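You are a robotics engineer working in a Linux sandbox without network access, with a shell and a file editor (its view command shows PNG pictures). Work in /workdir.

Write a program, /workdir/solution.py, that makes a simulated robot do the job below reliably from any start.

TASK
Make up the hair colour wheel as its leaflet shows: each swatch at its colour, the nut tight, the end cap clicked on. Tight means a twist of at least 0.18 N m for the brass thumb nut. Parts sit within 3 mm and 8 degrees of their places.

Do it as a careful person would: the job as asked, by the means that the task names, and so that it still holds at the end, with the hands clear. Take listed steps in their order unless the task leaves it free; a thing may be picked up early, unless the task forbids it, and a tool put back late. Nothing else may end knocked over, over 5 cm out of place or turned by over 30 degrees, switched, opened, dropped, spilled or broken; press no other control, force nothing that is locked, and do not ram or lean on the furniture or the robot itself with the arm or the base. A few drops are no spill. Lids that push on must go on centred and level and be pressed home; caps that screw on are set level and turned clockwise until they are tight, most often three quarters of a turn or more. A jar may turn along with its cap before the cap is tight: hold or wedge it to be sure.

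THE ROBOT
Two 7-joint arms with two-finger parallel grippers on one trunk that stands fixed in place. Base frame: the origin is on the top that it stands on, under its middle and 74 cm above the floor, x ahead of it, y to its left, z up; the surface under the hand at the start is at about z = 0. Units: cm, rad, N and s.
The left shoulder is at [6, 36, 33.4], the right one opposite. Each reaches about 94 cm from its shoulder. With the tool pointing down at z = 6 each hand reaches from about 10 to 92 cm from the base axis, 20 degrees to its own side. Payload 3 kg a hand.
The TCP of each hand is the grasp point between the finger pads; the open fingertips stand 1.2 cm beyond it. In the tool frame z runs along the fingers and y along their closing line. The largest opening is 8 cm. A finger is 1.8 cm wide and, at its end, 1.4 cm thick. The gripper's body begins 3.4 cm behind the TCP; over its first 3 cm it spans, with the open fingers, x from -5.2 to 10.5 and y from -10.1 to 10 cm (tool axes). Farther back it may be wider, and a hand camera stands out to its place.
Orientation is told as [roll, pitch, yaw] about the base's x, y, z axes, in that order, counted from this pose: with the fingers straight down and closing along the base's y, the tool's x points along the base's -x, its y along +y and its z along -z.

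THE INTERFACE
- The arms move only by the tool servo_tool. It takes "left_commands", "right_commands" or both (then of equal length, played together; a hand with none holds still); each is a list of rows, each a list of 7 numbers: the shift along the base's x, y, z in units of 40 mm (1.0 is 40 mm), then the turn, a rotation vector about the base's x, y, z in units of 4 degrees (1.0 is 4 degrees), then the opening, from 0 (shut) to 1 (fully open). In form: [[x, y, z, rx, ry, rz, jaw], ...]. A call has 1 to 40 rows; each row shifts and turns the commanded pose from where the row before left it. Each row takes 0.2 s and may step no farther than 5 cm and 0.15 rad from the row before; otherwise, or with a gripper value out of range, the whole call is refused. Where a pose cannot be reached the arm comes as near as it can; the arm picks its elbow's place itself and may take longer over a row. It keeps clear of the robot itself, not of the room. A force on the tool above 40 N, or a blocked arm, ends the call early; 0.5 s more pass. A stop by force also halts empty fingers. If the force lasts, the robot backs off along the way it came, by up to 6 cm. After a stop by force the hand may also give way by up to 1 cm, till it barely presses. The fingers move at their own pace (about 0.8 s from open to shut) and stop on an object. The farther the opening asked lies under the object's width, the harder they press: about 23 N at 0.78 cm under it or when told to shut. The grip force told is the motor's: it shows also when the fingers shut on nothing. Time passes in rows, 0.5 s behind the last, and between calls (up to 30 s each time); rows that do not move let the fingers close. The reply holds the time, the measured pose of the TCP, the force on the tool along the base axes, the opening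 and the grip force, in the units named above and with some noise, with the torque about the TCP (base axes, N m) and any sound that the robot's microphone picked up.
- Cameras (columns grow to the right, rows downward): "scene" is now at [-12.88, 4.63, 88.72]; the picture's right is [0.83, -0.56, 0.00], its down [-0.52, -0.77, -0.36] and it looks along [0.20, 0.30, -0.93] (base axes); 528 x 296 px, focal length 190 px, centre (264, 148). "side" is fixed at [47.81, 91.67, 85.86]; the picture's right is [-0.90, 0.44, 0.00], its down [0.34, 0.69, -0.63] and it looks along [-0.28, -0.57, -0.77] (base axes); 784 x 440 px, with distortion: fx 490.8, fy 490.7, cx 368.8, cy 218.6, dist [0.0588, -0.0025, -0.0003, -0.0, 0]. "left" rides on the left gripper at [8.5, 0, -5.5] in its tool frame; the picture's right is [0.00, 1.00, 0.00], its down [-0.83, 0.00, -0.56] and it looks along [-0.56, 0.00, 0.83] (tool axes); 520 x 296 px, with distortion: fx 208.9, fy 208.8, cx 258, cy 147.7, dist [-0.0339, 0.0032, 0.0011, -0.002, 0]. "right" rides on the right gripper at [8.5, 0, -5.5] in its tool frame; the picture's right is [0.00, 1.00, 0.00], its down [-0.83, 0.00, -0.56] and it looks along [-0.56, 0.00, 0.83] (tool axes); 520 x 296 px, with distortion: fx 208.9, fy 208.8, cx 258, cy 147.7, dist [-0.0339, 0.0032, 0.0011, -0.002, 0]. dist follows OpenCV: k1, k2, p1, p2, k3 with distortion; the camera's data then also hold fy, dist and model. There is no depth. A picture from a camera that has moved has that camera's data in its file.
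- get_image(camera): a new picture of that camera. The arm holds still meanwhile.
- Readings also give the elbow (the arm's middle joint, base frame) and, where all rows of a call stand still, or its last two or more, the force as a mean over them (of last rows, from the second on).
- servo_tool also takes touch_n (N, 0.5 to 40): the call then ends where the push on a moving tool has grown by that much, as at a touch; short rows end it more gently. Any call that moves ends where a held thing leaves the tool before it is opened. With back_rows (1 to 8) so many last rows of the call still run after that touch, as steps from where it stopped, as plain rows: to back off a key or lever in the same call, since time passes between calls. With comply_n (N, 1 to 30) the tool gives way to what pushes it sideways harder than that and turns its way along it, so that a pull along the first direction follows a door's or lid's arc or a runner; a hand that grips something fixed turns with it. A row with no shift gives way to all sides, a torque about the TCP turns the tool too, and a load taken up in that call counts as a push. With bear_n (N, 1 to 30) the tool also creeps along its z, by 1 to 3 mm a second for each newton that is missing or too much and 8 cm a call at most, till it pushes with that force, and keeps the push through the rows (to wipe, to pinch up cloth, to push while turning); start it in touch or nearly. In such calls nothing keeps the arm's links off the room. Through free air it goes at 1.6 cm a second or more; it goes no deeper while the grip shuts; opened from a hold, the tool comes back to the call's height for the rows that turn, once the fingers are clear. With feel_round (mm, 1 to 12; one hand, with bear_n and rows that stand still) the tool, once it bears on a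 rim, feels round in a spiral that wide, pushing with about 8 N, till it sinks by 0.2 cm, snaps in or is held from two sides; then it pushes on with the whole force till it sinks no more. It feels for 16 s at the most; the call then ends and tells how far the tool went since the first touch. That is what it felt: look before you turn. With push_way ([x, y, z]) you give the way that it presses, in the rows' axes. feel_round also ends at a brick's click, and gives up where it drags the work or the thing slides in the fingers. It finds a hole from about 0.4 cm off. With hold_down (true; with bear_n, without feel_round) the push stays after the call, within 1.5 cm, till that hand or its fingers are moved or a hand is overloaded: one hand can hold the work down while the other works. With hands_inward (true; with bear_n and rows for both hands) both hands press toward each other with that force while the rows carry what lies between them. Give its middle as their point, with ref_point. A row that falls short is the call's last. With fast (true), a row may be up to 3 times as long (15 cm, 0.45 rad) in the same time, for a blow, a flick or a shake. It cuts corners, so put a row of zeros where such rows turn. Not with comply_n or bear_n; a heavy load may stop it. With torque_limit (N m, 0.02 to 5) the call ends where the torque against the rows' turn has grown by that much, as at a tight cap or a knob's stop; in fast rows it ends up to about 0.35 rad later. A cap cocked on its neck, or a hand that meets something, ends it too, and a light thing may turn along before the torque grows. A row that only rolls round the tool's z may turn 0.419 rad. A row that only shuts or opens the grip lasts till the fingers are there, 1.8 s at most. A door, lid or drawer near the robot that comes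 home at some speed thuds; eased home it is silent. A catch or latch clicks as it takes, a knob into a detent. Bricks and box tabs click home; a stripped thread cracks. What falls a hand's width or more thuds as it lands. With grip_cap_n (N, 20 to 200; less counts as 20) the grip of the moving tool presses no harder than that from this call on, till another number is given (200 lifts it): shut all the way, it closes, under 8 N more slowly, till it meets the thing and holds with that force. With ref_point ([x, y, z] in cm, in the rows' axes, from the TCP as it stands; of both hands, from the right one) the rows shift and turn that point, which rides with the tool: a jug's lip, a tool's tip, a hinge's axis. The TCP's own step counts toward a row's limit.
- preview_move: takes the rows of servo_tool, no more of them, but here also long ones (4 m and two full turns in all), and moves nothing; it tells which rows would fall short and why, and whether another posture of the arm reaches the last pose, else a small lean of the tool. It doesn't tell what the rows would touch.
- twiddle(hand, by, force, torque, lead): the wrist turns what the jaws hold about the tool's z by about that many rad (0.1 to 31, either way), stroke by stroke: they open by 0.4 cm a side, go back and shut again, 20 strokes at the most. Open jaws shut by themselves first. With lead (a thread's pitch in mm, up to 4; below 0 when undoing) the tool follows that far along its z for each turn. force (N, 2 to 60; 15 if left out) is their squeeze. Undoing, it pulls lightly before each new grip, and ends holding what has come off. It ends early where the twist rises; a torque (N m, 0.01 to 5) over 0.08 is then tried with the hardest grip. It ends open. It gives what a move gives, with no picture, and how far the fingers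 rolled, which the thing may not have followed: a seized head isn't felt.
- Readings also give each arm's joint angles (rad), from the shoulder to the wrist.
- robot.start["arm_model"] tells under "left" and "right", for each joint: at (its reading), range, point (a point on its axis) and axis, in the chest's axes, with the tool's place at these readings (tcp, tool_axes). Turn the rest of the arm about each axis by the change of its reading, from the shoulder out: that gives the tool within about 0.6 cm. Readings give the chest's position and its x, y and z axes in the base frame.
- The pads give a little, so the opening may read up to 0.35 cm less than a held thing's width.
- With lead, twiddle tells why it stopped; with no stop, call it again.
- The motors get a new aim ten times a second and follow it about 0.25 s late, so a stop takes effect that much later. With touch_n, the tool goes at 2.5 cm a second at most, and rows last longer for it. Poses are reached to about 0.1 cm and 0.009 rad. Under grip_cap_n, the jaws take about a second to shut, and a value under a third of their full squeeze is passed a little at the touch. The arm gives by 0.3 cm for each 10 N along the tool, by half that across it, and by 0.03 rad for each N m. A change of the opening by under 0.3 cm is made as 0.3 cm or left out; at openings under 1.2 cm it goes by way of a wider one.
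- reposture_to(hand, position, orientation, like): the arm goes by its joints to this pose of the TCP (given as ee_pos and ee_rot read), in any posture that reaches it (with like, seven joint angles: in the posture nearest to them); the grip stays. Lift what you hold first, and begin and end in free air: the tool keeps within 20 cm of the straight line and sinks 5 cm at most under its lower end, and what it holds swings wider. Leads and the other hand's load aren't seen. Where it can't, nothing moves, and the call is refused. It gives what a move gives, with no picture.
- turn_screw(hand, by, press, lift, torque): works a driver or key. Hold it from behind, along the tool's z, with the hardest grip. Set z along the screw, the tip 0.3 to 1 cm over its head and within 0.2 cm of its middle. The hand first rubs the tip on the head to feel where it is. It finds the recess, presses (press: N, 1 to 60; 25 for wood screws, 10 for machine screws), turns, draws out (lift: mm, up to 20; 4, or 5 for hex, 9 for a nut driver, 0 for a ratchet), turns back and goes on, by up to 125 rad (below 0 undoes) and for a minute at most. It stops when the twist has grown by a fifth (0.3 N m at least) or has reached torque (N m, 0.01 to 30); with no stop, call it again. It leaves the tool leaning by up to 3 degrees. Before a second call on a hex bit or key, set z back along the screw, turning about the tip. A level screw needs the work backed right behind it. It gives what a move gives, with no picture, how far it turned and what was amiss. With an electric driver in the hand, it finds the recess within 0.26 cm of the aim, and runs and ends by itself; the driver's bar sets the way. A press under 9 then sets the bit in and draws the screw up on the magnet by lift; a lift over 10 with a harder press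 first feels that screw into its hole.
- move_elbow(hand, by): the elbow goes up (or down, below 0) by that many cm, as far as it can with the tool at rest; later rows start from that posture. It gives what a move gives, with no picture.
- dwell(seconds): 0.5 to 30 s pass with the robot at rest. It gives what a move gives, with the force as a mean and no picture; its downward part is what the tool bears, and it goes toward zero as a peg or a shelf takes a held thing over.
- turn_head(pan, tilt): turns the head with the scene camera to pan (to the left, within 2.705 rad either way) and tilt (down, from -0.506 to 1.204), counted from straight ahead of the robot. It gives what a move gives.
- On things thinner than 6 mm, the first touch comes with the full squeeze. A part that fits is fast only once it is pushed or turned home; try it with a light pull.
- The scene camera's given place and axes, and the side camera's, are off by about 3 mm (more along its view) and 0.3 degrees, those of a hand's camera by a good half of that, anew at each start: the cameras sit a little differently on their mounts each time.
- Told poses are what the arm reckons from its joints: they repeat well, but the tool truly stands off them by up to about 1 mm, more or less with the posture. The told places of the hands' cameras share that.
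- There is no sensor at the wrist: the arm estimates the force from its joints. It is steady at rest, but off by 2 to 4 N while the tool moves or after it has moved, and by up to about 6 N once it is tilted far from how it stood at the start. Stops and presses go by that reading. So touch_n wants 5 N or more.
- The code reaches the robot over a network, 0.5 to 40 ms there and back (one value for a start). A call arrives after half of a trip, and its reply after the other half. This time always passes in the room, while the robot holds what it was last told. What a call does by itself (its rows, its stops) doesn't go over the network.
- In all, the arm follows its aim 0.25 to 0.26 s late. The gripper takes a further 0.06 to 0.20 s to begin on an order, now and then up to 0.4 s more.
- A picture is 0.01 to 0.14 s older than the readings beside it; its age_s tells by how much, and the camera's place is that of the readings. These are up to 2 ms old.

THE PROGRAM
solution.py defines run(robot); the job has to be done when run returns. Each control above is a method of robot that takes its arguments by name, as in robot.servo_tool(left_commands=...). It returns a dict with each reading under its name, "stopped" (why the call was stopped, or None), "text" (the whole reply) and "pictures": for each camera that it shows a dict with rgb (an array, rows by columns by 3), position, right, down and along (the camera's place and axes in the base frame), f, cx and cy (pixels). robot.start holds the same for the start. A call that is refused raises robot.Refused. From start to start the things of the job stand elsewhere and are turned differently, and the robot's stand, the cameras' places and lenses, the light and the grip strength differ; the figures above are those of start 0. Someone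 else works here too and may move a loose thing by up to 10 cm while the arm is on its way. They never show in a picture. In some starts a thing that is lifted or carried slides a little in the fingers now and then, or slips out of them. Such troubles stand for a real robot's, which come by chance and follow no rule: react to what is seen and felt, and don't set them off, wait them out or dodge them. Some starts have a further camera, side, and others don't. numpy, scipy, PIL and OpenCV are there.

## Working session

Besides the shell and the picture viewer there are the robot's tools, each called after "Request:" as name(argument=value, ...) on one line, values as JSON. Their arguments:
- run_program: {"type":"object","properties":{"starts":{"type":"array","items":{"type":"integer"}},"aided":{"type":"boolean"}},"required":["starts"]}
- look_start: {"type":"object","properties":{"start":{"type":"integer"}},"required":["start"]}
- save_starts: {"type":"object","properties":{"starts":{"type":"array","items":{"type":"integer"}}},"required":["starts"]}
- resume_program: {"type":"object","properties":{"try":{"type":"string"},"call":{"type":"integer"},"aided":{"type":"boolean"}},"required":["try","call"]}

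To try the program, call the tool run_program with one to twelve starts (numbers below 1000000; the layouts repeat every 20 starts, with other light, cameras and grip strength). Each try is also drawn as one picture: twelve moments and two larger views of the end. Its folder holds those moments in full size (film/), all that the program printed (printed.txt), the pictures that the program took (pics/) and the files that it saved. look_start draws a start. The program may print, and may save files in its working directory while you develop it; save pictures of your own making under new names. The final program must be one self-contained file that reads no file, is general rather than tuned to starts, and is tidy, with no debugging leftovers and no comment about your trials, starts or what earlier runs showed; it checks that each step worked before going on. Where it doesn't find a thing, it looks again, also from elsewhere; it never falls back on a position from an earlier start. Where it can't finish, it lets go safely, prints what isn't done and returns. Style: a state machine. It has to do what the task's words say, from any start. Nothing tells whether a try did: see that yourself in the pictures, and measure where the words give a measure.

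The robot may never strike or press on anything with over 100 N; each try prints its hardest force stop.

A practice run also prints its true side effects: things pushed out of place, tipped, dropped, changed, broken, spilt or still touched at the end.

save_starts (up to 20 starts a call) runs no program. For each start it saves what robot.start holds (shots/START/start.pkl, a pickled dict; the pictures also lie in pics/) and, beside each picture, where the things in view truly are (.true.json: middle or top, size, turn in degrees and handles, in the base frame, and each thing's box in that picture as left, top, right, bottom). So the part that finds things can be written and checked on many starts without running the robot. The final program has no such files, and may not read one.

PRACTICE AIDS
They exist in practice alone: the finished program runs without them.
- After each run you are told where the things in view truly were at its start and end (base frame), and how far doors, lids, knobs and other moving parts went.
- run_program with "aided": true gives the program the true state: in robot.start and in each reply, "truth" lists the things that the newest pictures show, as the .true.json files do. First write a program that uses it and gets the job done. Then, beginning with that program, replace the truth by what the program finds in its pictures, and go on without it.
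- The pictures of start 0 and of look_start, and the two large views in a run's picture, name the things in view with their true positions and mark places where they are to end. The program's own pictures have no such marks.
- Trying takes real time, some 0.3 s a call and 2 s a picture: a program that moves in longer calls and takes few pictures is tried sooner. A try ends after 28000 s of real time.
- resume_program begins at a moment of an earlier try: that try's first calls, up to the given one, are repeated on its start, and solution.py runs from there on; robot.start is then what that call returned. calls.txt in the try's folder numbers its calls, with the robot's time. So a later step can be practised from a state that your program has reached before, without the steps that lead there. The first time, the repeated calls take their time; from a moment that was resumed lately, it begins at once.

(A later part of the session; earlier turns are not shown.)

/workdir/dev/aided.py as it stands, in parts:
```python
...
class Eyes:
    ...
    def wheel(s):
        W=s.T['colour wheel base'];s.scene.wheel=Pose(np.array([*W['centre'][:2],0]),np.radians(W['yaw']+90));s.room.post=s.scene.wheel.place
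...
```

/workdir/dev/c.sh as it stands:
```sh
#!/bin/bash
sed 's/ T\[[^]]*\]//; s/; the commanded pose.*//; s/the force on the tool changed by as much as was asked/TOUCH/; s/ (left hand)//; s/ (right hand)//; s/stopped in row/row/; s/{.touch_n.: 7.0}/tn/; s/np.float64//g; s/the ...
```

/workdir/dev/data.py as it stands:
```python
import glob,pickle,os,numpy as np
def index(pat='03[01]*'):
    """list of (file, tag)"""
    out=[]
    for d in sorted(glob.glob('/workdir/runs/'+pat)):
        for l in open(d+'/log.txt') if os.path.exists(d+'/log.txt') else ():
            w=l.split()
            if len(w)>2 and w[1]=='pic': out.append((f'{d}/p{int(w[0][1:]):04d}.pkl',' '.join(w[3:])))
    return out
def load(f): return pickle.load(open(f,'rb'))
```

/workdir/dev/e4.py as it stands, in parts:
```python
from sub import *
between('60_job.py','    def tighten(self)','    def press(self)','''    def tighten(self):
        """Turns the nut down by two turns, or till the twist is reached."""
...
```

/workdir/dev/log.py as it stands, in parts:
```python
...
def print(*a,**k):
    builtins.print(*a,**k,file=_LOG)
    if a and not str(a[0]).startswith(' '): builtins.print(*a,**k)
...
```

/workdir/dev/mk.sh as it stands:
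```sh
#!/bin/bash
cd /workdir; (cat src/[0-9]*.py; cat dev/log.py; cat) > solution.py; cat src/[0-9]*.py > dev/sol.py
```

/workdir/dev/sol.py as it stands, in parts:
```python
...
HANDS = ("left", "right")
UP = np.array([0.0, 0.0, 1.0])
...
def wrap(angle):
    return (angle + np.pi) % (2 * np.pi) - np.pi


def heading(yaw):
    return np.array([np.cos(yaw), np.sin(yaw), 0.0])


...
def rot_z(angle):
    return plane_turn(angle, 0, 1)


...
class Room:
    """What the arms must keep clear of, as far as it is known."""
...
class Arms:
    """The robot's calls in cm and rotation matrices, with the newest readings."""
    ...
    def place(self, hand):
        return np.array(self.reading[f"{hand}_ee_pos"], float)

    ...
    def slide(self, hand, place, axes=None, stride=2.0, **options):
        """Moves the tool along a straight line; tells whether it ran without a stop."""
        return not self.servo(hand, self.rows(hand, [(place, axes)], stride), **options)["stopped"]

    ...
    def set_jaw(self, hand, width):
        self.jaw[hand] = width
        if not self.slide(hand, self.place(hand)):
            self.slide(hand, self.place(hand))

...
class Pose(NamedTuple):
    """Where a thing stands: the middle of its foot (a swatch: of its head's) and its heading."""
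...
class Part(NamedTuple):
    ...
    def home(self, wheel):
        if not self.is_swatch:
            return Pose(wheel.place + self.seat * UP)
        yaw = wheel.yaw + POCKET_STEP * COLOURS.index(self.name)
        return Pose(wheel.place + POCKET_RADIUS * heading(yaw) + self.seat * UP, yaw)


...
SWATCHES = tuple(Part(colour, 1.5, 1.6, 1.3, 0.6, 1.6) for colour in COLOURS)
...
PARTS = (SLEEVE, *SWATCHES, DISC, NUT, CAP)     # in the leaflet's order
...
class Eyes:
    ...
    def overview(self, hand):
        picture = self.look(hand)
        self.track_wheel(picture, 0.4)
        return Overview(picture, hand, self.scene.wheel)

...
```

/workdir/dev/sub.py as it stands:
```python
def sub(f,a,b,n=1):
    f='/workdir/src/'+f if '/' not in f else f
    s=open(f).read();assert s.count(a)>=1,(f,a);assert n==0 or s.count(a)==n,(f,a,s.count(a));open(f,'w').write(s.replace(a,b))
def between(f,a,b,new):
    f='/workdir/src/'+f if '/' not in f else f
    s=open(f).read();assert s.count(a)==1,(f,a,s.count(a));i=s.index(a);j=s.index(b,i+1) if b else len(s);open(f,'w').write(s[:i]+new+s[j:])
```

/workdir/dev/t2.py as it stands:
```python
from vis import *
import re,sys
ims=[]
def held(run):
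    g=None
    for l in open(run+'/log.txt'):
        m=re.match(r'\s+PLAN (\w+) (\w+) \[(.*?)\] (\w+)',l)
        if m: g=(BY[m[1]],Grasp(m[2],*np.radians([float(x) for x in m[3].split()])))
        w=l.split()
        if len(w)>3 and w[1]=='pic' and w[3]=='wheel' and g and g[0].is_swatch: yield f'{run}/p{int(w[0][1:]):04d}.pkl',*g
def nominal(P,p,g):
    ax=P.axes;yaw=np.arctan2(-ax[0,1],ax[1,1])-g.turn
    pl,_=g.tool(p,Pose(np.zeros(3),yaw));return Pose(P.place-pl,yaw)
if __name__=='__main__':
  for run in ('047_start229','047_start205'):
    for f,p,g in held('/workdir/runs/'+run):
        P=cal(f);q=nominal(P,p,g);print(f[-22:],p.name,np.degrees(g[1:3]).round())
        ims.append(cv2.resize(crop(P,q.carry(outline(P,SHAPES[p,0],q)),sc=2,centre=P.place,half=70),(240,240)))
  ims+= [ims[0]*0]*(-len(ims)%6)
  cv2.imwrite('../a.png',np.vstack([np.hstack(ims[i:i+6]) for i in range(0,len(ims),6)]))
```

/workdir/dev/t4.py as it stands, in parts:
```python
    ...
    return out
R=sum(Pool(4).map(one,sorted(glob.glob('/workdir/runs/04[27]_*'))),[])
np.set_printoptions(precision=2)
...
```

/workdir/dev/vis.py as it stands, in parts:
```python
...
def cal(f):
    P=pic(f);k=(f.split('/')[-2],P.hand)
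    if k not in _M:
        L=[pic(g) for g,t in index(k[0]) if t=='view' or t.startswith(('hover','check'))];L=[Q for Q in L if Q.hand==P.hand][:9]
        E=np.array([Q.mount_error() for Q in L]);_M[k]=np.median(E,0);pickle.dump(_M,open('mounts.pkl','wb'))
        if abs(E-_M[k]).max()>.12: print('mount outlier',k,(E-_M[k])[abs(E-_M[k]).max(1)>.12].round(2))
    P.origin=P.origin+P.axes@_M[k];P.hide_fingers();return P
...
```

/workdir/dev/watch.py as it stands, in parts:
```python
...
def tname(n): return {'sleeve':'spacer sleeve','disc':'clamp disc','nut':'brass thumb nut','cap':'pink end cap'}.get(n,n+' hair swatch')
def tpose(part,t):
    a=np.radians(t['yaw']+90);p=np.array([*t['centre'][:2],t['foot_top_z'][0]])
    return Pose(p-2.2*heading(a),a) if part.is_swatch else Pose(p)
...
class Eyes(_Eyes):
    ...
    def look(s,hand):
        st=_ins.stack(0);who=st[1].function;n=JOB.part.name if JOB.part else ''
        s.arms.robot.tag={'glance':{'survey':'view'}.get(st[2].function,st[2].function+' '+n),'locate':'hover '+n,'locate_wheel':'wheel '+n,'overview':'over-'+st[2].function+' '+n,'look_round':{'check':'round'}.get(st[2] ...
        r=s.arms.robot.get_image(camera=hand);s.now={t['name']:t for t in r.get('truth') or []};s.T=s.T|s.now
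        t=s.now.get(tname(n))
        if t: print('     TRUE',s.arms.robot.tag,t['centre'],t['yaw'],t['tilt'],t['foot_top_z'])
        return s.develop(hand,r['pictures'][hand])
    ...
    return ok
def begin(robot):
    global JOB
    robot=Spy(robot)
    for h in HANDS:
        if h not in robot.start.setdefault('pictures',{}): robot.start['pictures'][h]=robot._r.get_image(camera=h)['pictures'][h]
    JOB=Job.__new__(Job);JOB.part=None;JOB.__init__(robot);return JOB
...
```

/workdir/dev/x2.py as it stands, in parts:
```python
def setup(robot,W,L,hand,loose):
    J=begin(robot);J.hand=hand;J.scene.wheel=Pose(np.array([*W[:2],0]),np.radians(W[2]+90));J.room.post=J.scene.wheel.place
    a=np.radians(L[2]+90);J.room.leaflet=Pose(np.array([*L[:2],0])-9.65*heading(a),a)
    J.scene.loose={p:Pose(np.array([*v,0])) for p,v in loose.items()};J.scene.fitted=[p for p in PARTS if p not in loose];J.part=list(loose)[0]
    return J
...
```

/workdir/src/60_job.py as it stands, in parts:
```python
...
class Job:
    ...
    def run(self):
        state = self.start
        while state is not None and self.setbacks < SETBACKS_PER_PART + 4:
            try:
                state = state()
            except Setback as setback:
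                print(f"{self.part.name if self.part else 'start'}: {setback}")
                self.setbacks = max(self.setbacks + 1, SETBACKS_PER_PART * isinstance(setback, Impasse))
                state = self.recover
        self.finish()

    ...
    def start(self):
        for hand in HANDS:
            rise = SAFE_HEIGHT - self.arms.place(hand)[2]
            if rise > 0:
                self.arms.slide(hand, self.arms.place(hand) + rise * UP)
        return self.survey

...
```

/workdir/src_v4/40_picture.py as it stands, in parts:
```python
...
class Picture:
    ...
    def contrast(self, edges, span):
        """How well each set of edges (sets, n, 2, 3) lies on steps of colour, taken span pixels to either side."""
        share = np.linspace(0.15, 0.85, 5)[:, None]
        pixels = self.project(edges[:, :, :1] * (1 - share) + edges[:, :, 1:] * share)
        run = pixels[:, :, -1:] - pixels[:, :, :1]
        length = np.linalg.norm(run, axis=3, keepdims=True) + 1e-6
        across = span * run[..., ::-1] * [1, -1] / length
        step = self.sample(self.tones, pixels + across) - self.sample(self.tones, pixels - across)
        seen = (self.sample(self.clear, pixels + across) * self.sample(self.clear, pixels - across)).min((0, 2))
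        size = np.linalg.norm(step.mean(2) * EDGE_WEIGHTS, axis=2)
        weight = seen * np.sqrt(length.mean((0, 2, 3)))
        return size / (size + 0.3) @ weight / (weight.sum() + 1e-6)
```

```bash
cd /workdir/dev; sed -i "s/04\[27\]_\*/049_*/" t4.py; sed -i "s/^R=sum(Pool(4).map(one,sorted(glob.glob('\/workdir\/runs\/049_\*')))/R=sum(Pool(4).map(one,[r for r in sorted(glob.glob('\/workdir\/runs\/049_*')) if '216' not in r])/" t4.py; for r in ../runs/049_*; do python - <<E
from vis import *
for h in HANDS:
    f=next((f for f,t in index('$(basename $r)') if load(f)[1]['hand']==h),None);cal(f)
E
done >/dev/null; python t4.py 2>&1 | grep -v outlier | tail -9; cd ../runs;  grep -B10 "slid in" 049_start220/log.txt | ../dev/c.sh 1| cut -c1-170
```

```text
 [ 0.    0.01]
 [ 0.05  0.04]
 [ 0.13  0.06]]
049_start213/p0191.pkl red [0.0, -10.0] fail [-0.02  0.02] [ 0.3   0.02  0.66 -1.2  -0.62] [-0.08 -0.02  0.71  2.13 -0.56] [-0.04 -0.01  0.66  1.38  0.15]
049_start213/p0334.pkl grey [0.0, -18.0] fail [ 0.11 -0.02] [ 0.43  0.06  0.43  0.92 -0.02] [0.11 0.09 0.45 4.89 0.67] [0.11 0.08 0.44 2.9  0.58]
049_start220/p0230.pkl grey [0.0, -18.0] fail [-0.02  0.03] [ 0.23 -0.07  0.59  0.97  2.21] [-0.26 -0.1   0.62  2.21  1.58] [-0.24 -0.1   0.62  0.72  1.45]
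049_start220/p0336.pkl green [0.0, 0.0] fail [0.04 0.  ] [ 0.45 -0.22  0.49  1.45  0.42] [ 0.02 -0.23  0.52  5.75  2.08] [ 0.03 -0.23  0.51  4.51  2.41]
049_start224/p0244.pkl gold [180.0, 0.0] True [ 0.01 -0.03] [ 0.28 -0.    0.1  -3.42 -1.65]
049_start249/p0208.pkl orange [0.0, 0.0] True [0.01 0.02] [ 0.26 -0.25  0.57 -0.95 -0.31] [-0.18 -0.43  0.57 -0.91  0.86] [-0.23 -0.45  0.6  -0.78  1.43]
  #236 t419.3 servo r  p[24.33,31.67,4.69] r[0.007,-0.309,2.414] F[-1.2,0.3,0.3] g1.4 q[0.8,0.9,0.5,1.7,-0.2,0.6,-1.1] 
  #237 t420.2 servo r tn p[23.86,31.84,4.56] r[-0.004,-0.311,2.409] F[-0.8,0.1,0.5] g1.4 q[0.8,0.9,0.5,1.7,-0.2,0.6,-1.1] 
  #238 t422.9 servo r tn p[23.92,31.9,4.21] r[-0.002,-0.319,2.417] F[-1.0,-0.4,1.7] g1.4 q[0.8,0.9,0.5,1.7,-0.2,0.5,-1.1] row 10: TOUCH
  #239 t424.8 servo r {'touch_n': 10} p[24.24,31.58,4.3] r[-0.004,-0.311,2.414] F[1.3,4.7,0.3] g1.4 q[0.8,0.9,0.5,1.7,-0.2,0.5,-1.1] 
  #240 t426.5 servo r tn p[24.22,31.6,4.26] r[-0.007,-0.316,2.414] F[0.4,2.7,0.5] g1.4 q[0.8,0.9,0.5,1.7,-0.2,0.5,-1.1] row 6: TOUCH
  #241 t427.3 servo r  p[24.12,31.4,4.6] r[0.002,-0.314,2.412] F[-1.0,0.3,0.3] g1.4 q[0.8,0.9,0.5,1.7,-0.2,0.6,-1.1] 
  #242 t428.2 servo r tn p[24.18,32.23,4.66] r[0.002,-0.314,2.412] F[-1.1,0.1,0.8] g1.4 q[0.8,0.9,0.5,1.6,-0.2,0.6,-1.1] 
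  #243 t430.2 servo r tn p[24.19,32.21,4.48] r[0.002,-0.314,2.421] F[-1.2,-0.2,1.5] g1.4 q[0.8,0.9,0.5,1.6,-0.2,0.6,-1.1] row 7: TOUCH
  #244 t432.1 servo r {'touch_n': 10} p[24.53,31.91,4.5] r[0.002,-0.316,2.412] F[-1.3,0.0,0.6] g1.4 q[0.8,0.9,0.5,1.6,-0.2,0.6,-1.1] 
  #245 t433.7 servo r tn p[24.55,31.93,4.5] r[-0.003,-0.318,2.414] F[-1.3,-0.4,1.1] g1.4 q[0.8,0.9,0.5,1.6,-0.2,0.6,-1.1] row 5: TOUCH
grey: it has slid in the fingers
--
  #342 t586.1 servo l  p[30.97,33.24,4.41] r[-0.007,0.0,1.161] F[-0.7,1.0,0.4] g1.42 q[-0.2,0.3,0.6,2.7,2.3,-0.2,-0.9] 
  #343 t587.1 servo l tn p[30.87,33.84,4.32] r[0.003,0.0,1.152] F[0.0,0.8,1.7] g1.42 q[-0.2,0.3,0.6,2.7,2.3,-0.2,-0.9] 
  #344 t589.0 servo l tn p[30.95,33.76,3.9] r[0.001,-0.002,1.152] F[0.6,1.1,2.4] g1.42 q[-0.2,0.3,0.5,2.7,2.3,-0.2,-0.8] row 7: TOUCH
  #345 t591.0 servo l {'touch_n': 10} p[30.76,33.38,3.94] r[-0.003,-0.002,1.15] F[7.7,1.2,0.9] g1.42 q[-0.2,0.3,0.5,2.7,2.3,-0.2,-0.8] 
  #346 t592.1 servo l tn p[30.76,33.38,3.93] r[-0.003,0.004,1.155] F[5.5,2.8,2.0] g1.42 q[-0.2,0.3,0.5,2.7,2.3,-0.2,-0.8] row 3: TOUCH
  #347 t592.8 servo l  p[30.48,33.4,4.38] r[0.002,0.003,1.158] F[0.8,0.6,0.8] g1.42 q[-0.2,0.3,0.6,2.7,2.3,-0.2,-0.9] 
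  #348 t593.8 servo l tn p[31.38,33.58,4.37] r[0.0,0.005,1.158] F[0.6,1.4,0.8] g1.42 q[-0.3,0.3,0.6,2.7,2.3,-0.2,-0.9] 
  #349 t595.3 servo l tn p[31.42,33.61,4.18] r[-0.002,0.002,1.152] F[0.9,1.1,2.2] g1.42 q[-0.3,0.3,0.6,2.7,2.3,-0.2,-0.9] row 5: TOUCH
  #350 t597.5 servo l {'touch_n': 10} p[31.04,33.25,4.21] r[0.0,0.002,1.152] F[1.1,1.1,1.3] g1.42 q[-0.2,0.3,0.6,2.7,2.3,-0.2,-0.8] 
  #351 t598.7 servo l tn p[31.05,33.24,4.21] r[0.004,-0.002,1.152] F[1.3,1.1,2.6] g1.42 q[-0.2,0.3,0.6,2.7,2.3,-0.2,-0.8] row 3: TOUCH
green: it has slid in the fingers
```

```bash
cd /workdir/dev; cat > e1.py <<'E'
from sub import *
sub('40_picture.py','''        share = np.linspace(0.15, 0.85, 5)[:, None]
''','''        if not edges.size:
            return np.zeros(len(edges))
        share = np.linspace(0.15, 0.85, 5)[:, None]
''')
E
python e1.py; grep -c REFUSED ../runs/049_start220/log.txt ../runs/049_start213/log.txt ../runs/047_start205/log.txt; grep -A6 "#230 pic\|#336 pic" ../runs/049_start220/log.txt | ./c.sh | cut -c1-120; sed -n '234,236p;340,342p' ../runs/049_start220/calls.txt
cat > x3.py <<'E'
def run(robot):
    A=Arms(robot,Room());h=min(HANDS,key=lambda h:A.place(h)[2]);A.jaw[h]=0
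    def tr(tag):
        T={t['name']:t for t in robot.get_image(camera='scene').get('truth') or []}|{t['name']:t for t in robot.get_image(camera=h).get('truth') or []}
        W=T['colour wheel base'];W=Pose(np.array([*W['centre'][:2],0]),np.radians(W['yaw']+90))
        p=min((p for p in SWATCHES if tname(p.name) in T),key=lambda p:np.linalg.norm(T[tname(p.name)]['centre']-A.place(h)+(0,0,1)) if T[tname(p.name)]['centre'][2]>2.42 or tag!='start' else 9) if tag=='start' else tr.p
        tr.p=p;t=T[tname(p.name)];H=p.home(W);tr.H=H
        print(tag,p.name,((tpose(p,t).place-H.place)@rot_z(H.yaw)).round(2),'cz',t['centre'][2],'dyaw',round(np.degrees(wrap(tpose(p,t).yaw-H.yaw))),'tilt',t['tilt'],'tool',((A.place(h)-H.place)@rot_z(H.yaw)).round(2),(A.reading[h+'_force']@rot_z(H.yaw)).round(1),W.place)
    tr('start');o=heading(tr.H.yaw)
    for i in range(3):
        A.slide(h,A.place(h)-.3*o,None,.07,touch_n=10);tr('in')
        A.slide(h,A.place(h)-.5*UP,None,.1,touch_n=7);tr('down')
E
cat watch.py x3.py | ./mk.sh
```

```text
../runs/049_start220/log.txt:8
../runs/049_start213/log.txt:10
../runs/047_start205/log.txt:18
  #230 pic right wheel grey
  #232 t412.7 servo r tn p[23.96,32.02,4.57] r[-0.002,-0.314,2.415] F[-1.9,-0.7,0.8] g1.4 
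  #233 t415.1 servo r tn p[23.97,32.01,4.21] r[-0.002,-0.32,2.417] F[-2.2,-1.0,1.4] g1.4 row 9: TOUCH
  #234 t417.2 servo r {'touch_n': 10} p[24.35,31.7,4.24] r[0.007,-0.313,2.414] F[-2.7,0.3,2.0] g1.4 
  #235 t418.6 servo r tn p[24.34,31.71,4.24] r[0.007,-0.311,2.414] F[-1.5,-0.6,2.0] g1.4 row 4: TOUCH
  #236 t419.3 servo r  p[24.33,31.67,4.69] r[0.007,-0.309,2.414] F[-1.2,0.3,0.3] g1.4 
  #237 t420.2 servo r tn p[23.86,31.84,4.56] r[-0.004,-0.311,2.409] F[-0.8,0.1,0.5] g1.4 
--
  #336 pic left wheel green
  #338 t580.1 servo l tn p[31.11,33.8,4.39] r[0.0,0.0,1.152] F[1.0,1.1,1.0] g1.42 
  #339 t581.9 servo l tn p[31.07,33.75,3.89] r[0.0,0.0,1.152] F[0.2,1.5,1.7] g1.42 row 7: TOUCH
  #340 t584.1 servo l {'touch_n': 10} p[30.91,33.35,3.92] r[0.003,-0.002,1.153] F[0.4,6.1,1.4] g1.42 
  #341 t585.4 servo l tn p[30.91,33.36,3.91] r[0.002,-0.002,1.153] F[-0.4,5.1,1.6] g1.42 row 4: TOUCH
  #342 t586.1 servo l  p[30.97,33.24,4.41] r[-0.007,0.0,1.161] F[-0.7,1.0,0.4] g1.42 
  #343 t587.1 servo l tn p[30.87,33.84,4.32] r[0.003,0.0,1.152] F[0.0,0.8,1.7] g1.42 
234 417.2 s servo_tool
235 418.6 s servo_tool
236 419.3 s servo_tool
340 589.0 s servo_tool
341 591.0 s servo_tool
342 592.1 s servo_tool
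```

Request:
resume_program(try="049_start220", call=235, aided=true)

```text
start 220: the program ran to its end; ended at 428 s after 20 calls; force stops 0; side effects: swatch grey is still touched; picture: runs/050_start220/film.png
truly, at the start (base frame, cm): colour wheel base middle [26.5, 29.9, 3.6], turned -94.0 degrees; black hair swatch middle [9.6, 11.5, 0.8], turned -90.0 degrees; brown hair swatch middle [34.2, 48.6, 0.8], turned -131.0 degrees; red hair swatch middle [28.9, 2.8, 0.8], turned -122.0 degrees; orange hair swatch middle [9.4, 50.6, 0.8], turned -151.0 degrees; gold hair swatch middle [16.1, -1.1, 0.8], turned -58.0 degrees; white hair swatch middle [3.9, 60.6, 0.8], turned 54.0 degrees; grey hair swatch middle [19.2, 10.3, 0.8], turned -112.0 degrees; blue hair swatch middle [19.4, 53.3, 0.8], turned 58.0 degrees; green hair swatch middle [33.8, 62.0, 0.8], turned 167.0 degrees; purple hair swatch middle [47.7, 10.9, 0.8], turned 147.0 degrees; spacer sleeve middle [21.9, 46.9, 0.8], turned -6.0 degrees; clamp disc middle [19.0, -11.5, 0.8], turned 94.0 degrees; brass thumb nut middle [9.6, 6.5, 0.7], turned -59.0 degrees; pink end cap middle [26.8, 63.6, 0.9], turned 42.0 degrees; wheel leaflet middle [52.7, 39.0, 13.3], turned -90.0 degrees
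truly, at the end (base frame, cm): colour wheel base middle [28.5, 27.9, 3.6], turned -96.0 degrees; black hair swatch middle [36.1, 27.1, 2.4], turned -96.0 degrees; brown hair swatch middle [34.2, 22.7, 2.4], turned -131.0 degrees; red hair swatch middle [30.1, 20.4, 2.4], turned -168.0 degrees; orange hair swatch middle [25.3, 20.9, 2.4], turned 156.0 degrees; gold hair swatch middle [21.8, 24.0, 2.4], turned 120.0 degrees; white hair swatch middle [20.8, 28.7, 2.4], turned 84.0 degrees; grey hair swatch middle [23.0, 32.8, 2.8], turned 49.0 degrees; blue hair swatch middle [19.4, 53.3, 0.8], turned 58.0 degrees; green hair swatch middle [33.8, 62.0, 0.8], turned 167.0 degrees; purple hair swatch middle [47.7, 10.9, 0.8], turned 147.0 degrees; spacer sleeve middle [28.5, 28.0, 2.4], turned -84.0 degrees; clamp disc middle [19.0, -11.5, 0.8], turned 94.0 degrees; brass thumb nut middle [9.6, 6.5, 0.7], turned -59.0 degrees; pink end cap middle [26.8, 63.6, 0.9], turned 42.0 degrees; wheel leaflet middle [52.7, 39.0, 13.3], turned -90.0 degrees
start grey [-0.17 -0.04  0.  ] cz 2.7 dyaw 0 tilt 6 tool [-0.05 -0.04  2.64] [0.7 1.4 2. ] [28.4 28.   0. ]
in grey [-0.17 -0.08  0.  ] cz 2.7 dyaw 1 tilt 5 tool [-0.09 -0.03  2.66] [7.2 0.3 0.5] [28.4 28.   0. ]
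down grey [-0.17 -0.04  0.  ] cz 2.7 dyaw 0 tilt 6 tool [-0.08 -0.04  2.66] [3.4 0.8 1.2] [28.4 28.   0. ]
in grey [-0.09 -0.01  0.  ] cz 2.7 dyaw 1 tilt 5 tool [-0.06  0.03  2.69] [8.9 0.9 0.7] [28.5 27.9  0. ]
down grey [-0.09 -0.01  0.  ] cz 2.7 dyaw 1 tilt 5 tool [-0.04  0.02  2.7 ] [1.6 0.8 1.7] [28.5 27.9  0. ]
in grey [-0.37  0.    0.  ] cz 2.8 dyaw 1 tilt 5 tool [-0.34  0.07  2.72] [0.4 0.8 1. ] [28.5 27.9  0. ]
down grey [-0.37  0.    0.  ] cz 2.8 dyaw 1 tilt 5 tool [-0.31  0.05  2.71] [0.6 0.8 1.7] [28.5 27.9  0. ]
```

Request:
resume_program(try="049_start220", call=337, aided=true)

```text
start 220: the program ran to its end; ended at 595 s after 20 calls; force stops 0; side effects: swatch green is still touched; picture: runs/051_start220/film.png
truly, at the start (base frame, cm): colour wheel base middle [26.5, 29.9, 3.6], turned -94.0 degrees; black hair swatch middle [9.6, 11.5, 0.8], turned -90.0 degrees; brown hair swatch middle [34.2, 48.6, 0.8], turned -131.0 degrees; red hair swatch middle [28.9, 2.8, 0.8], turned -122.0 degrees; orange hair swatch middle [9.4, 50.6, 0.8], turned -151.0 degrees; gold hair swatch middle [16.1, -1.1, 0.8], turned -58.0 degrees; white hair swatch middle [3.9, 60.6, 0.8], turned 54.0 degrees; grey hair swatch middle [19.2, 10.3, 0.8], turned -112.0 degrees; blue hair swatch middle [19.4, 53.3, 0.8], turned 58.0 degrees; green hair swatch middle [33.8, 62.0, 0.8], turned 167.0 degrees; purple hair swatch middle [47.7, 10.9, 0.8], turned 147.0 degrees; spacer sleeve middle [21.9, 46.9, 0.8], turned -6.0 degrees; clamp disc middle [19.0, -11.5, 0.8], turned 94.0 degrees; brass thumb nut middle [9.6, 6.5, 0.7], turned -59.0 degrees; pink end cap middle [26.8, 63.6, 0.9], turned 42.0 degrees; wheel leaflet middle [52.7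, 39.0, 13.3], turned -90.0 degrees
truly, at the end (base frame, cm): colour wheel base middle [28.3, 27.4, 3.6], turned -96.0 degrees; black hair swatch middle [36.0, 26.6, 2.4], turned -96.0 degrees; brown hair swatch middle [34.0, 22.3, 2.4], turned -132.0 degrees; red hair swatch middle [29.9, 19.9, 2.4], turned -168.0 degrees; orange hair swatch middle [25.1, 20.4, 2.4], turned 156.0 degrees; gold hair swatch middle [21.6, 23.6, 2.4], turned 120.0 degrees; white hair swatch middle [20.6, 28.3, 2.4], turned 84.0 degrees; grey hair swatch middle [22.5, 32.6, 2.4], turned 47.0 degrees; blue hair swatch middle [26.7, 35.0, 2.4], turned 12.0 degrees; green hair swatch middle [31.5, 34.4, 2.6], turned -24.0 degrees; purple hair swatch middle [47.7, 10.9, 0.8], turned 147.0 degrees; spacer sleeve middle [28.3, 27.5, 2.4], turned -84.0 degrees; clamp disc middle [19.0, -11.5, 0.8], turned 94.0 degrees; brass thumb nut middle [9.6, 6.5, 0.7], turned -59.0 degrees; pink end cap middle [26.8, 63.6, 0.9], turned 42.0 degrees; wheel leaflet middle [52.7, 39.0, 13.3], turned -90.0 degrees
start green [-0.04 -0.08  0.1 ] cz 2.5 dyaw 0 tilt 1 tool [ 0.31 -0.11  1.91] [1.9 2.7 1.5] [28.4 28.   0. ]
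in green [-0.13 -0.12  0.2 ] cz 2.6 dyaw 0 tilt 0 tool [ 0.31 -0.12  1.95] [9.2 3.4 0.6] [28.4 27.9  0. ]
down green [-0.13 -0.12  0.1 ] cz 2.6 dyaw 0 tilt 0 tool [ 0.3  -0.13  1.92] [6.1 2.7 0.9] [28.4 27.9  0. ]
in green [-0.08  0.02  0.2 ] cz 2.6 dyaw 0 tilt 0 tool [ 0.33 -0.07  1.96] [12.   2.1  1.8] [28.4 27.7  0. ]
down green [-0.08  0.02  0.1 ] cz 2.6 dyaw 0 tilt 0 tool [ 0.34 -0.04  1.91] [5.1 1.  0.5] [28.4 27.6  0. ]
in green [-0.04 -0.08  0.2 ] cz 2.6 dyaw 0 tilt 0 tool [ 0.35 -0.1   1.98] [12.1  0.1  2. ] [28.3 27.4  0. ]
down green [-0.04 -0.08  0.1 ] cz 2.6 dyaw 0 tilt 0 tool [ 0.31 -0.1   1.94] [5.1 0.8 1.5] [28.3 27.4  0. ]
```

```bash
cd /workdir/dev; python - <<'E'
s=open('x3.py').read()
s=s[:s.index("    for i in range(3)")]+'''    p0=A.place(h)
    for f in (10,14):
        A.slide(h,np.append(p0[:2],3.5),None,.1,touch_n=f);tr(f'down{f}')
    A.slide(h,A.place(h)-.48*o,None,.07,touch_n=10);tr('in')
    A.slide(h,A.place(h)-.5*UP,None,.1,touch_n=7);tr('down')
'''
open('x3.py','w').write(s)
E
cat watch.py x3.py | ./mk.sh
```

```text
(no output)
```

Request:
resume_program(try="049_start220", call=233, aided=true)

```text
start 220: the program ran to its end; ended at 423 s after 14 calls; force stops 0; side effects: swatch grey is still touched; picture: runs/052_start220/film.png
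truly, at the start (base frame, cm): colour wheel base middle [26.5, 29.9, 3.6], turned -94.0 degrees; black hair swatch middle [9.6, 11.5, 0.8], turned -90.0 degrees; brown hair swatch middle [34.2, 48.6, 0.8], turned -131.0 degrees; red hair swatch middle [28.9, 2.8, 0.8], turned -122.0 degrees; orange hair swatch middle [9.4, 50.6, 0.8], turned -151.0 degrees; gold hair swatch middle [16.1, -1.1, 0.8], turned -58.0 degrees; white hair swatch middle [3.9, 60.6, 0.8], turned 54.0 degrees; grey hair swatch middle [19.2, 10.3, 0.8], turned -112.0 degrees; blue hair swatch middle [19.4, 53.3, 0.8], turned 58.0 degrees; green hair swatch middle [33.8, 62.0, 0.8], turned 167.0 degrees; purple hair swatch middle [47.7, 10.9, 0.8], turned 147.0 degrees; spacer sleeve middle [21.9, 46.9, 0.8], turned -6.0 degrees; clamp disc middle [19.0, -11.5, 0.8], turned 94.0 degrees; brass thumb nut middle [9.6, 6.5, 0.7], turned -59.0 degrees; pink end cap middle [26.8, 63.6, 0.9], turned 42.0 degrees; wheel leaflet middle [52.7, 39.0, 13.3], turned -90.0 degrees
truly, at the end (base frame, cm): colour wheel base middle [28.4, 28.0, 3.6], turned -96.0 degrees; black hair swatch middle [36.1, 27.2, 2.4], turned -96.0 degrees; brown hair swatch middle [34.2, 22.8, 2.4], turned -131.0 degrees; red hair swatch middle [30.1, 20.5, 2.4], turned -168.0 degrees; orange hair swatch middle [25.3, 20.9, 2.4], turned 156.0 degrees; gold hair swatch middle [21.8, 24.1, 2.4], turned 120.0 degrees; white hair swatch middle [20.8, 28.8, 2.4], turned 84.0 degrees; grey hair swatch middle [22.7, 33.1, 2.6], turned 49.0 degrees; blue hair swatch middle [19.4, 53.3, 0.8], turned 58.0 degrees; green hair swatch middle [33.8, 62.0, 0.8], turned 167.0 degrees; purple hair swatch middle [47.7, 10.9, 0.8], turned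 147.0 degrees; spacer sleeve middle [28.4, 28.0, 2.4], turned -84.0 degrees; clamp disc middle [19.0, -11.5, 0.8], turned 94.0 degrees; brass thumb nut middle [9.6, 6.5, 0.7], turned -59.0 degrees; pink end cap middle [26.8, 63.6, 0.9], turned 42.0 degrees; wheel leaflet middle [52.7, 39.0, 13.3], turned -90.0 degrees
start grey [ 0.33 -0.04  0.  ] cz 2.7 dyaw 1 tilt 5 tool [ 0.44 -0.02  2.6 ] [1.  2.2 1.4] [28.4 28.   0. ]
down10 grey [0.33 0.   0.  ] cz 2.7 dyaw 0 tilt 5 tool [ 0.45 -0.03  2.61] [0.9 1.9 2. ] [28.4 28.   0. ]
down14 grey [ 0.4  -0.07  0.  ] cz 2.7 dyaw 0 tilt 5 tool [ 0.46 -0.03  2.6 ] [1.2 1.6 2. ] [28.4 28.   0. ]
in grey [-0.09  0.02  0.  ] cz 2.7 dyaw 0 tilt 5 tool [-0.02 -0.01  2.61] [1.2 0.5 0.5] [28.4 28.   0. ]
down grey [-0.09 -0.01  0.  ] cz 2.6 dyaw 1 tilt 5 tool [ 0.   -0.    2.55] [1.3 0.8 1.4] [28.4 28.   0. ]
```

```bash
cd /workdir/dev; cat > e1.py <<'E'
from sub import *
sub('60_job.py','''            except Setback as setback:
                print(f"{self.part.name if self.part else 'start'}: {setback}")''','''            except Exception as setback:    # an unforeseen fault is dealt with like any other setback
                print(f"{self.part.name if self.part else 'start'}: {setback}")''')
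E
python e1.py; grep -n "t511.1" ../runs/049_start249/log.txt | cut -c1-30; grep " 511.1 s" ../runs/049_start249/calls.txt
cat >> log.py <<'E'
import traceback as _tb, sys as _sys
_p=print
def print(*a,**k):
    e=_sys.exc_info()[1]
    if e is not None and not isinstance(e,Setback) and 'REFUSED' not in str(a[:1]): _p('!! FAULT',_tb.format_exc()[-900:])
    _p(*a,**k)
E
cat > x3.py <<'E'
def run(robot):
    J=begin(robot);J.hand='left';J.scene.wheel=Pose(np.array([31,-14.5,0]),0.0);J.room.post=J.scene.wheel.place
    a=np.radians(-1);J.room.leaflet=Pose(np.array([59.3,-5.5,0])-9.65*heading(a),a)
    T=dict(blue=(25.5,6.4,-49),green=(42.9,14.7,-115),purple=(42.1,-32.4,13),disc=(45.2,-56.4,0),nut=(12.4,-54.8,0),cap=(26.3,13.3,0))
    B={p.name:p for p in PARTS}
    J.scene.loose={B[n]:tpose(B[n],dict(centre=[x,y,0],yaw=w,foot_top_z=[0])) for n,(x,y,w) in T.items()}
    J.part=B['grey'];J.scene.fitted=list(PARTS[:7]);J.taken=Pose(np.array([12.,-22,0]))
    J.arms.set_jaw('left',8);J.eyes.look('left');J.eyes.before=J.eyes.overview('left');J.setbacks=1
    J.start=J.search;tick=J.tick_off
    def stop(): tick();return None
    J.tick_off=stop;J.run()
E
sed -i 's/^def begin(robot):/def begin(robot):/' watch.py; python - <<'E'
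s=open('x3.py').read().replace("J=begin(robot);","robot.start.update({k:v for k,v in robot.servo_tool(left_commands=[[0,0,0,0,0,0,1]]).items() if k!='pictures'});J=begin(robot);")
open('x3.py','w').write(s)
E
cat watch.py x3.py | ./mk.sh
```

```text
320:  #304 t511.1 repos l  p[3
302 511.1 s reposture_to
```

Request:
resume_program(try="049_start249", call=302)

```text
start 249: the program ran to its end; ended at 752 s after 140 calls; force stops 0; side effects: none; picture: runs/053_start249/film.png
truly, at the start (base frame, cm): colour wheel base middle [31.0, -14.5, 3.6], turned -90.0 degrees; black hair swatch middle [25.1, -34.9, 0.8], turned -76.0 degrees; brown hair swatch middle [41.4, 7.3, 0.8], turned 116.0 degrees; red hair swatch middle [36.5, -41.4, 0.8], turned -104.0 degrees; orange hair swatch middle [5.6, -11.0, 0.8], turned -19.0 degrees; gold hair swatch middle [18.9, -42.9, 0.8], turned -47.0 degrees; white hair swatch middle [18.3, 12.2, 0.8], turned -170.0 degrees; grey hair swatch middle [10.2, -21.5, 0.8], turned 70.0 degrees; blue hair swatch middle [25.5, 6.4, 0.8], turned -49.0 degrees; green hair swatch middle [42.9, 14.7, 0.8], turned -115.0 degrees; purple hair swatch middle [42.0, -32.4, 0.8], turned 13.0 degrees; spacer sleeve middle [18.3, 28.0, 0.8], turned 98.0 degrees; clamp disc middle [45.2, -56.4, 0.8], turned -44.0 degrees; brass thumb nut middle [12.4, -54.8, 0.7], turned -44.0 degrees; pink end cap middle [26.3, 13.3, 0.9], turned 180.0 degrees; wheel leaflet middle [59.3, -5.5, 13.3], turned -91.0 degrees
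truly, at the end (base frame, cm): colour wheel base middle [31.0, -14.5, 3.6], turned -90.0 degrees; black hair swatch middle [38.7, -14.5, 2.4], turned -91.0 degrees; brown hair swatch middle [37.2, -19.0, 2.4], turned -126.0 degrees; red hair swatch middle [33.5, -21.8, 2.4], turned -162.0 degrees; orange hair swatch middle [28.7, -21.9, 2.4], turned 162.0 degrees; gold hair swatch middle [24.7, -19.1, 2.4], turned 126.0 degrees; white hair swatch middle [23.3, -14.5, 2.4], turned 90.0 degrees; grey hair swatch middle [24.8, -10.0, 2.4], turned 53.0 degrees; blue hair swatch middle [25.5, 6.4, 0.8], turned -49.0 degrees; green hair swatch middle [42.9, 14.7, 0.8], turned -115.0 degrees; purple hair swatch middle [42.1, -32.4, 0.8], turned 13.0 degrees; spacer sleeve middle [31.1, -14.5, 2.4], turned -116.0 degrees; clamp disc middle [45.2, -56.4, 0.8], turned -44.0 degrees; brass thumb nut middle [12.4, -54.8, 0.7], turned -44.0 degrees; pink end cap middle [26.3, 13.3, 0.9], turned 180.0 degrees
!! see 27 grey n1 r0 [  9.7 -19.7   0. ] f-0.11
grey: it is not where it seemed to be
!! see 69 grey n1 r0 [ 10.2 -19.1   0. ] f-0.04
grey: it is not where it seemed to be
Not done: blue, green, purple, disc, nut, cap
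```

```bash
cd /workdir/runs/053_start249; grep -v "repos" log.txt | grep -v "servo . *p" | ../../dev/c.sh | cut -c1-130 | head -70
```

```text
  #2 pic left run
  #3 pic left over-run grey
  #5 pic left over-search grey
     SITS 5 grey False [-0.01  0.46  0.  ] 0.08
  #7 pic left search grey
  #9 pic left search grey
  #11 pic left examine grey
  #14 pic left examine grey
  #17 pic left examine grey
     SEE 17 grey n3 r0 [  9.1 -24.6   0. ] f0.47
     PLAN grey left [-190.   57.    0.] drag [ 10.1 -19.1   0. ] room 3.33
  #21 pic left hover grey
     SEE 21 grey n1 r0 [  9.7 -24.    0. ] f0.33
  #23 t550.4 servo l tn p[10.5,-22.94,3.89] r[-0.003,0.995,0.948] F[-1.3,-0.3,0.1] g0.0 
  #24 t553.5 servo l tn p[10.21,-23.35,3.01] r[-0.003,0.995,0.948] F[-2.3,0.1,2.3] g0.0 row 13: TOUCH
  #25 t557.9 servo l {'bear_n': 6,'push_way': [-0.0,-0.0,-1.0]} p[10.4,-18.62,1.84] r[-0.003,0.984,1.037] F[-2.8,-2.0,6.4] g0.0 
     PLAN grey left [-190.   57.    0.] drag [ 10.1 -19.1   0. ] room 1.91
  #27 pic left hover grey
!! see 27 grey n1 r0 [  9.7 -19.7   0. ] f-0.11
grey: it is not where it seemed to be
  #34 pic left over-search grey
     SITS 34 grey False [-0.04  0.45  0.  ] 0.12
  #36 pic left search grey
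  #38 pic left search grey
  #40 pic left examine grey
  #52 pic left examine grey
  #55 pic left examine grey
     SEE 55 grey n3 r0 [  9.1 -24.3   0. ] f0.47
     PLAN grey right [-182.   57.    0.] drag [ 10.  -18.9   0. ] room 2.93
  #63 pic right hover grey
     SEE 63 grey n1 r0 [  9.1 -23.7   0. ] f0.36
  #65 t621.9 servo r tn p[9.55,-22.47,3.86] r[0.003,0.997,1.265] F[2.7,0.7,-2.0] g0.0 
  #66 t625.3 servo r tn p[9.29,-22.94,3.02] r[0.004,0.988,1.263] F[0.1,1.3,-1.3] g0.0 row 15: TOUCH
  #67 t629.7 servo r {'bear_n': 6,'push_way': [-0.0,-0.0,-1.0]} p[10.3,-18.33,1.84] r[0.002,0.984,1.227] F[1.2,-2.6,5.5] g0.0 
     PLAN grey right [-182.   57.    0.] drag [ 10.  -18.9   0. ] room 1.93
  #69 pic right hover grey
!! see 69 grey n1 r0 [ 10.2 -19.1   0. ] f-0.04
grey: it is not where it seemed to be
  #79 pic left over-search grey
     SITS 79 grey False [-0.29  0.17  0.  ] 0.13
  #81 pic left search grey
  #83 pic left search grey
  #85 pic left examine grey
  #88 pic left examine grey
  #91 pic left examine grey
     SEE 91 grey n3 r0 [  9.1 -23.7   0. ] f0.50
     PLAN grey left [  0. -30.   0.] fetch [35.   6.4  0. ] room 3.05
  #95 pic left hover grey
     SEE 95 grey n1 r0 [  9.2 -23.7   0. ] f0.40
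  #97 t682.0 servo l tn p[9.46,-22.76,3.36] r[0.0,-0.516,-1.866] F[-1.7,0.4,2.2] g2.7 
  #98 t683.9 servo l tn p[9.3,-23.39,1.71] r[0.002,-0.525,-1.866] F[-2.0,0.0,0.7] g2.7 
  #104 t692.8 servo l tn p[35.66,6.13,3.48] r[-0.002,-0.519,2.789] F[-1.7,-0.3,-0.6] g1.43 row 8: TOUCH
  #110 pic left examine grey
  #112 pic left examine grey
  #114 pic left examine grey
     SEE 114 grey n3 r0 [35.7  5.8  0. ] f0.55
     PLAN grey left [180.   0.   0.] direct None room 5.29
  #117 pic left hover grey
     SEE 117 grey n1 r0 [35.6  5.8  0. ] f0.56
  #119 t722.5 servo l tn p[35.29,5.93,3.38] r[-0.006,0.002,-0.55] F[-1.4,0.9,0.3] g2.68 
  #120 t724.4 servo l tn p[35.35,6.02,1.79] r[0.005,-0.004,-0.552] F[0.5,1.7,-0.7] g2.68 
  #125 pic left wheel grey
  #127 t732.5 servo l tn p[26.06,-10.81,4.4] r[-0.007,0.003,-0.63] F[-1.0,2.1,-1.1] g1.41 
  #128 t734.9 servo l tn p[26.07,-10.8,3.72] r[0.0,0.0,-0.637] F[-3.4,0.3,0.4] g1.41 row 9: TOUCH
  #129 t737.0 servo l {'touch_n': 10} p[26.38,-11.02,3.7] r[-0.002,0.002,-0.628] F[-3.9,0.3,0.7] g1.41 
  #130 t738.8 servo l tn p[26.36,-11.01,3.46] r[-0.002,0.002,-0.628] F[-2.3,1.1,0.6] g1.41 row 5: TOUCH
  #135 pic left over-check grey
     SITS 135 grey True [ 0.09 -0.09  0.  ] 0.49
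Not done: blue, green, purple, disc, nut, cap
```

```bash
cd /workdir; ls; wc -l src/*.py; cat dev/mk.sh; cat dev/watch.py; cat dev/c.sh
```

```text
a.png
dev
fallback_v1.py
pics
runs
shots
solution.py
src
src_v1
src_v2
src_v3
src_v4
start0
    11 src/00_head.py
   451 src/10_motion.py
   101 src/20_kit.py
   288 src/30_plan.py
   145 src/40_picture.py
   344 src/45_parts.py
   157 src/50_eyes.py
   474 src/60_job.py
  1971 total
#!/bin/bash
cd /workdir; (cat src/[0-9]*.py; cat dev/log.py; cat) > solution.py; cat src/[0-9]*.py > dev/sol.py
# dev only: the real Eyes, with the truth (if given) used for logging alone
def tname(n): return {'sleeve':'spacer sleeve','disc':'clamp disc','nut':'brass thumb nut','cap':'pink end cap'}.get(n,n+' hair swatch')
def tpose(part,t):
    a=np.radians(t['yaw']+90);p=np.array([*t['centre'][:2],t['foot_top_z'][0]])
    return Pose(p-2.2*heading(a),a) if part.is_swatch else Pose(p)
import inspect as _ins
_Eyes=Eyes
class Eyes(_Eyes):
    T={}
    def look(s,hand):
        st=_ins.stack(0);who=st[1].function;n=JOB.part.name if JOB.part else ''
        s.arms.robot.tag={'glance':{'survey':'view'}.get(st[2].function,st[2].function+' '+n),'locate':'hover '+n,'locate_wheel':'wheel '+n,'overview':'over-'+st[2].function+' '+n,'look_round':{'check':'round'}.get(st[2].function,'examine')+' '+n}.get(who,who)
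        r=s.arms.robot.get_image(camera=hand);s.now={t['name']:t for t in r.get('truth') or []};s.T=s.T|s.now
        t=s.now.get(tname(n))
        if t: print('     TRUE',s.arms.robot.tag,t['centre'],t['yaw'],t['tilt'],t['foot_top_z'])
        return s.develop(hand,r['pictures'][hand])
    def err(s,p,q):
        t=s.T.get(tname(p.name))
        if not t: return None
        e=q.carry(p.tipped(np.array([2.2*p.is_swatch,0,p.height/2]),q.roll))-t['centre']
        a=np.degrees(abs(wrap(q.yaw-tpose(p,t).yaw))) if p.is_swatch and t['tilt']<30 else 0
        return np.linalg.norm(e[:2]),e[2],a,abs(t["tilt"]-90*min(q.roll,4-q.roll))>30 and not(p==SLEEVE and t['tilt']>140 and q.roll==0),t['tilt']
    def sort_out(s,S):
        old=dict(s.scene.loose);super().sort_out(S)
        for p,q in s.scene.loose.items():
            e=s.err(p,q)
            if q is not old.get(p) and e and(e[0]>1 or e[2]>15): print('!! missee',s.arms.robot.n,p.name,q.place.round(1),np.round(e,1))
    def confirm(s,P,p,q):
        e=s.err(p,q);f=fitness(P,p,q);m=f'{s.arms.robot.n} {p.name} n{len(P)} r{q.roll} {q.place.round(1)} f{f:.2f}'+(f' e{e[0]:.1f},{e[1]:.1f} t{e[4]}{" WRONG" if e[3] else ""}' if e else '')
        print('!! see' if f<.27 or e and(e[0]>.5 or e[3] or e[2]>12) else '     SEE',m)
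        return super().confirm(P,p,q)
    def locate(s,hand,part):
        g=JOB.plan.grasp;print('     PLAN',part.name,g.hand,np.degrees(g[1:4]).round(),'drag' if g.drags else 'right' if JOB.plan.release else 'fetch' if g.deep else 'direct',JOB.plan.stage and JOB.plan.stage.place.round(1),'room',round(JOB.planner.hand_room(part,s.scene.loose[part],g),2));return super().locate(hand,part)
    def find_on_wheel(s,P,p):
        super().find_on_wheel(P,p);t=s.T.get(tname(p.name));q=s.scene.loose.get(p)
        on=t and np.linalg.norm(t['centre'][:2]-s.scene.wheel.place[:2])<13.5
        if on or q: print('!! onwheel' if not(on and q) or s.err(p,q)[0]>2.5 else '     onwheel',s.arms.robot.n,p.name,t and t['centre'],q and np.round(s.err(p,q) or 0,1))
_sits=sits_at
def sits_at(P,p,home):
    ok=_sits(P,p,home);E=JOB.eyes;W=E.T.get('colour wheel base');t=E.T.get(tname(p.name));q=refine(P,p,home);f=fitness(P,p,q)
    print('     SITS' if p.is_swatch or f>.36 else '!! sits',E.arms.robot.n,p.name,ok,(q.place-home.place).round(2),round(f,2))
    if W and t:
        h=p.home(Pose(np.array([*W['centre'][:2],0]),np.radians(W['yaw']+90)));d=(tpose(p,t).place-h.place)@rot_z(h.yaw)
        if (abs(d).max()>.25 or 3<t['tilt']<177)==ok: print('!! seat',E.arms.robot.n,p.name,'passed' if ok else 'astray',d.round(2),t['tilt'])
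    return ok
def begin(robot):
    global JOB
    robot=Spy(robot)
    for h in HANDS:
        if h not in robot.start.setdefault('pictures',{}): robot.start['pictures'][h]=robot._r.get_image(camera=h)['pictures'][h]
    JOB=Job.__new__(Job);JOB.part=None;JOB.__init__(robot);return JOB
def run(robot):
    t0=time.time();begin(robot).run()
    print('!! real',round(time.time()-t0),'sim',JOB.arms.reading['t'])
#!/bin/bash
sed 's/ T\[[^]]*\]//; s/; the commanded pose.*//; s/the force on the tool changed by as much as was asked/TOUCH/; s/ (left hand)//; s/ (right hand)//; s/stopped in row/row/; s/{.touch_n.: 7.0}/tn/; s/np.float64//g; s/the force on the tool passed its limit at/LIMIT/' | { if [ -z "$1" ]; then sed 's/ q\[[^]]*\]//'; else cat; fi; } | cut -c1-${2:-200}
```

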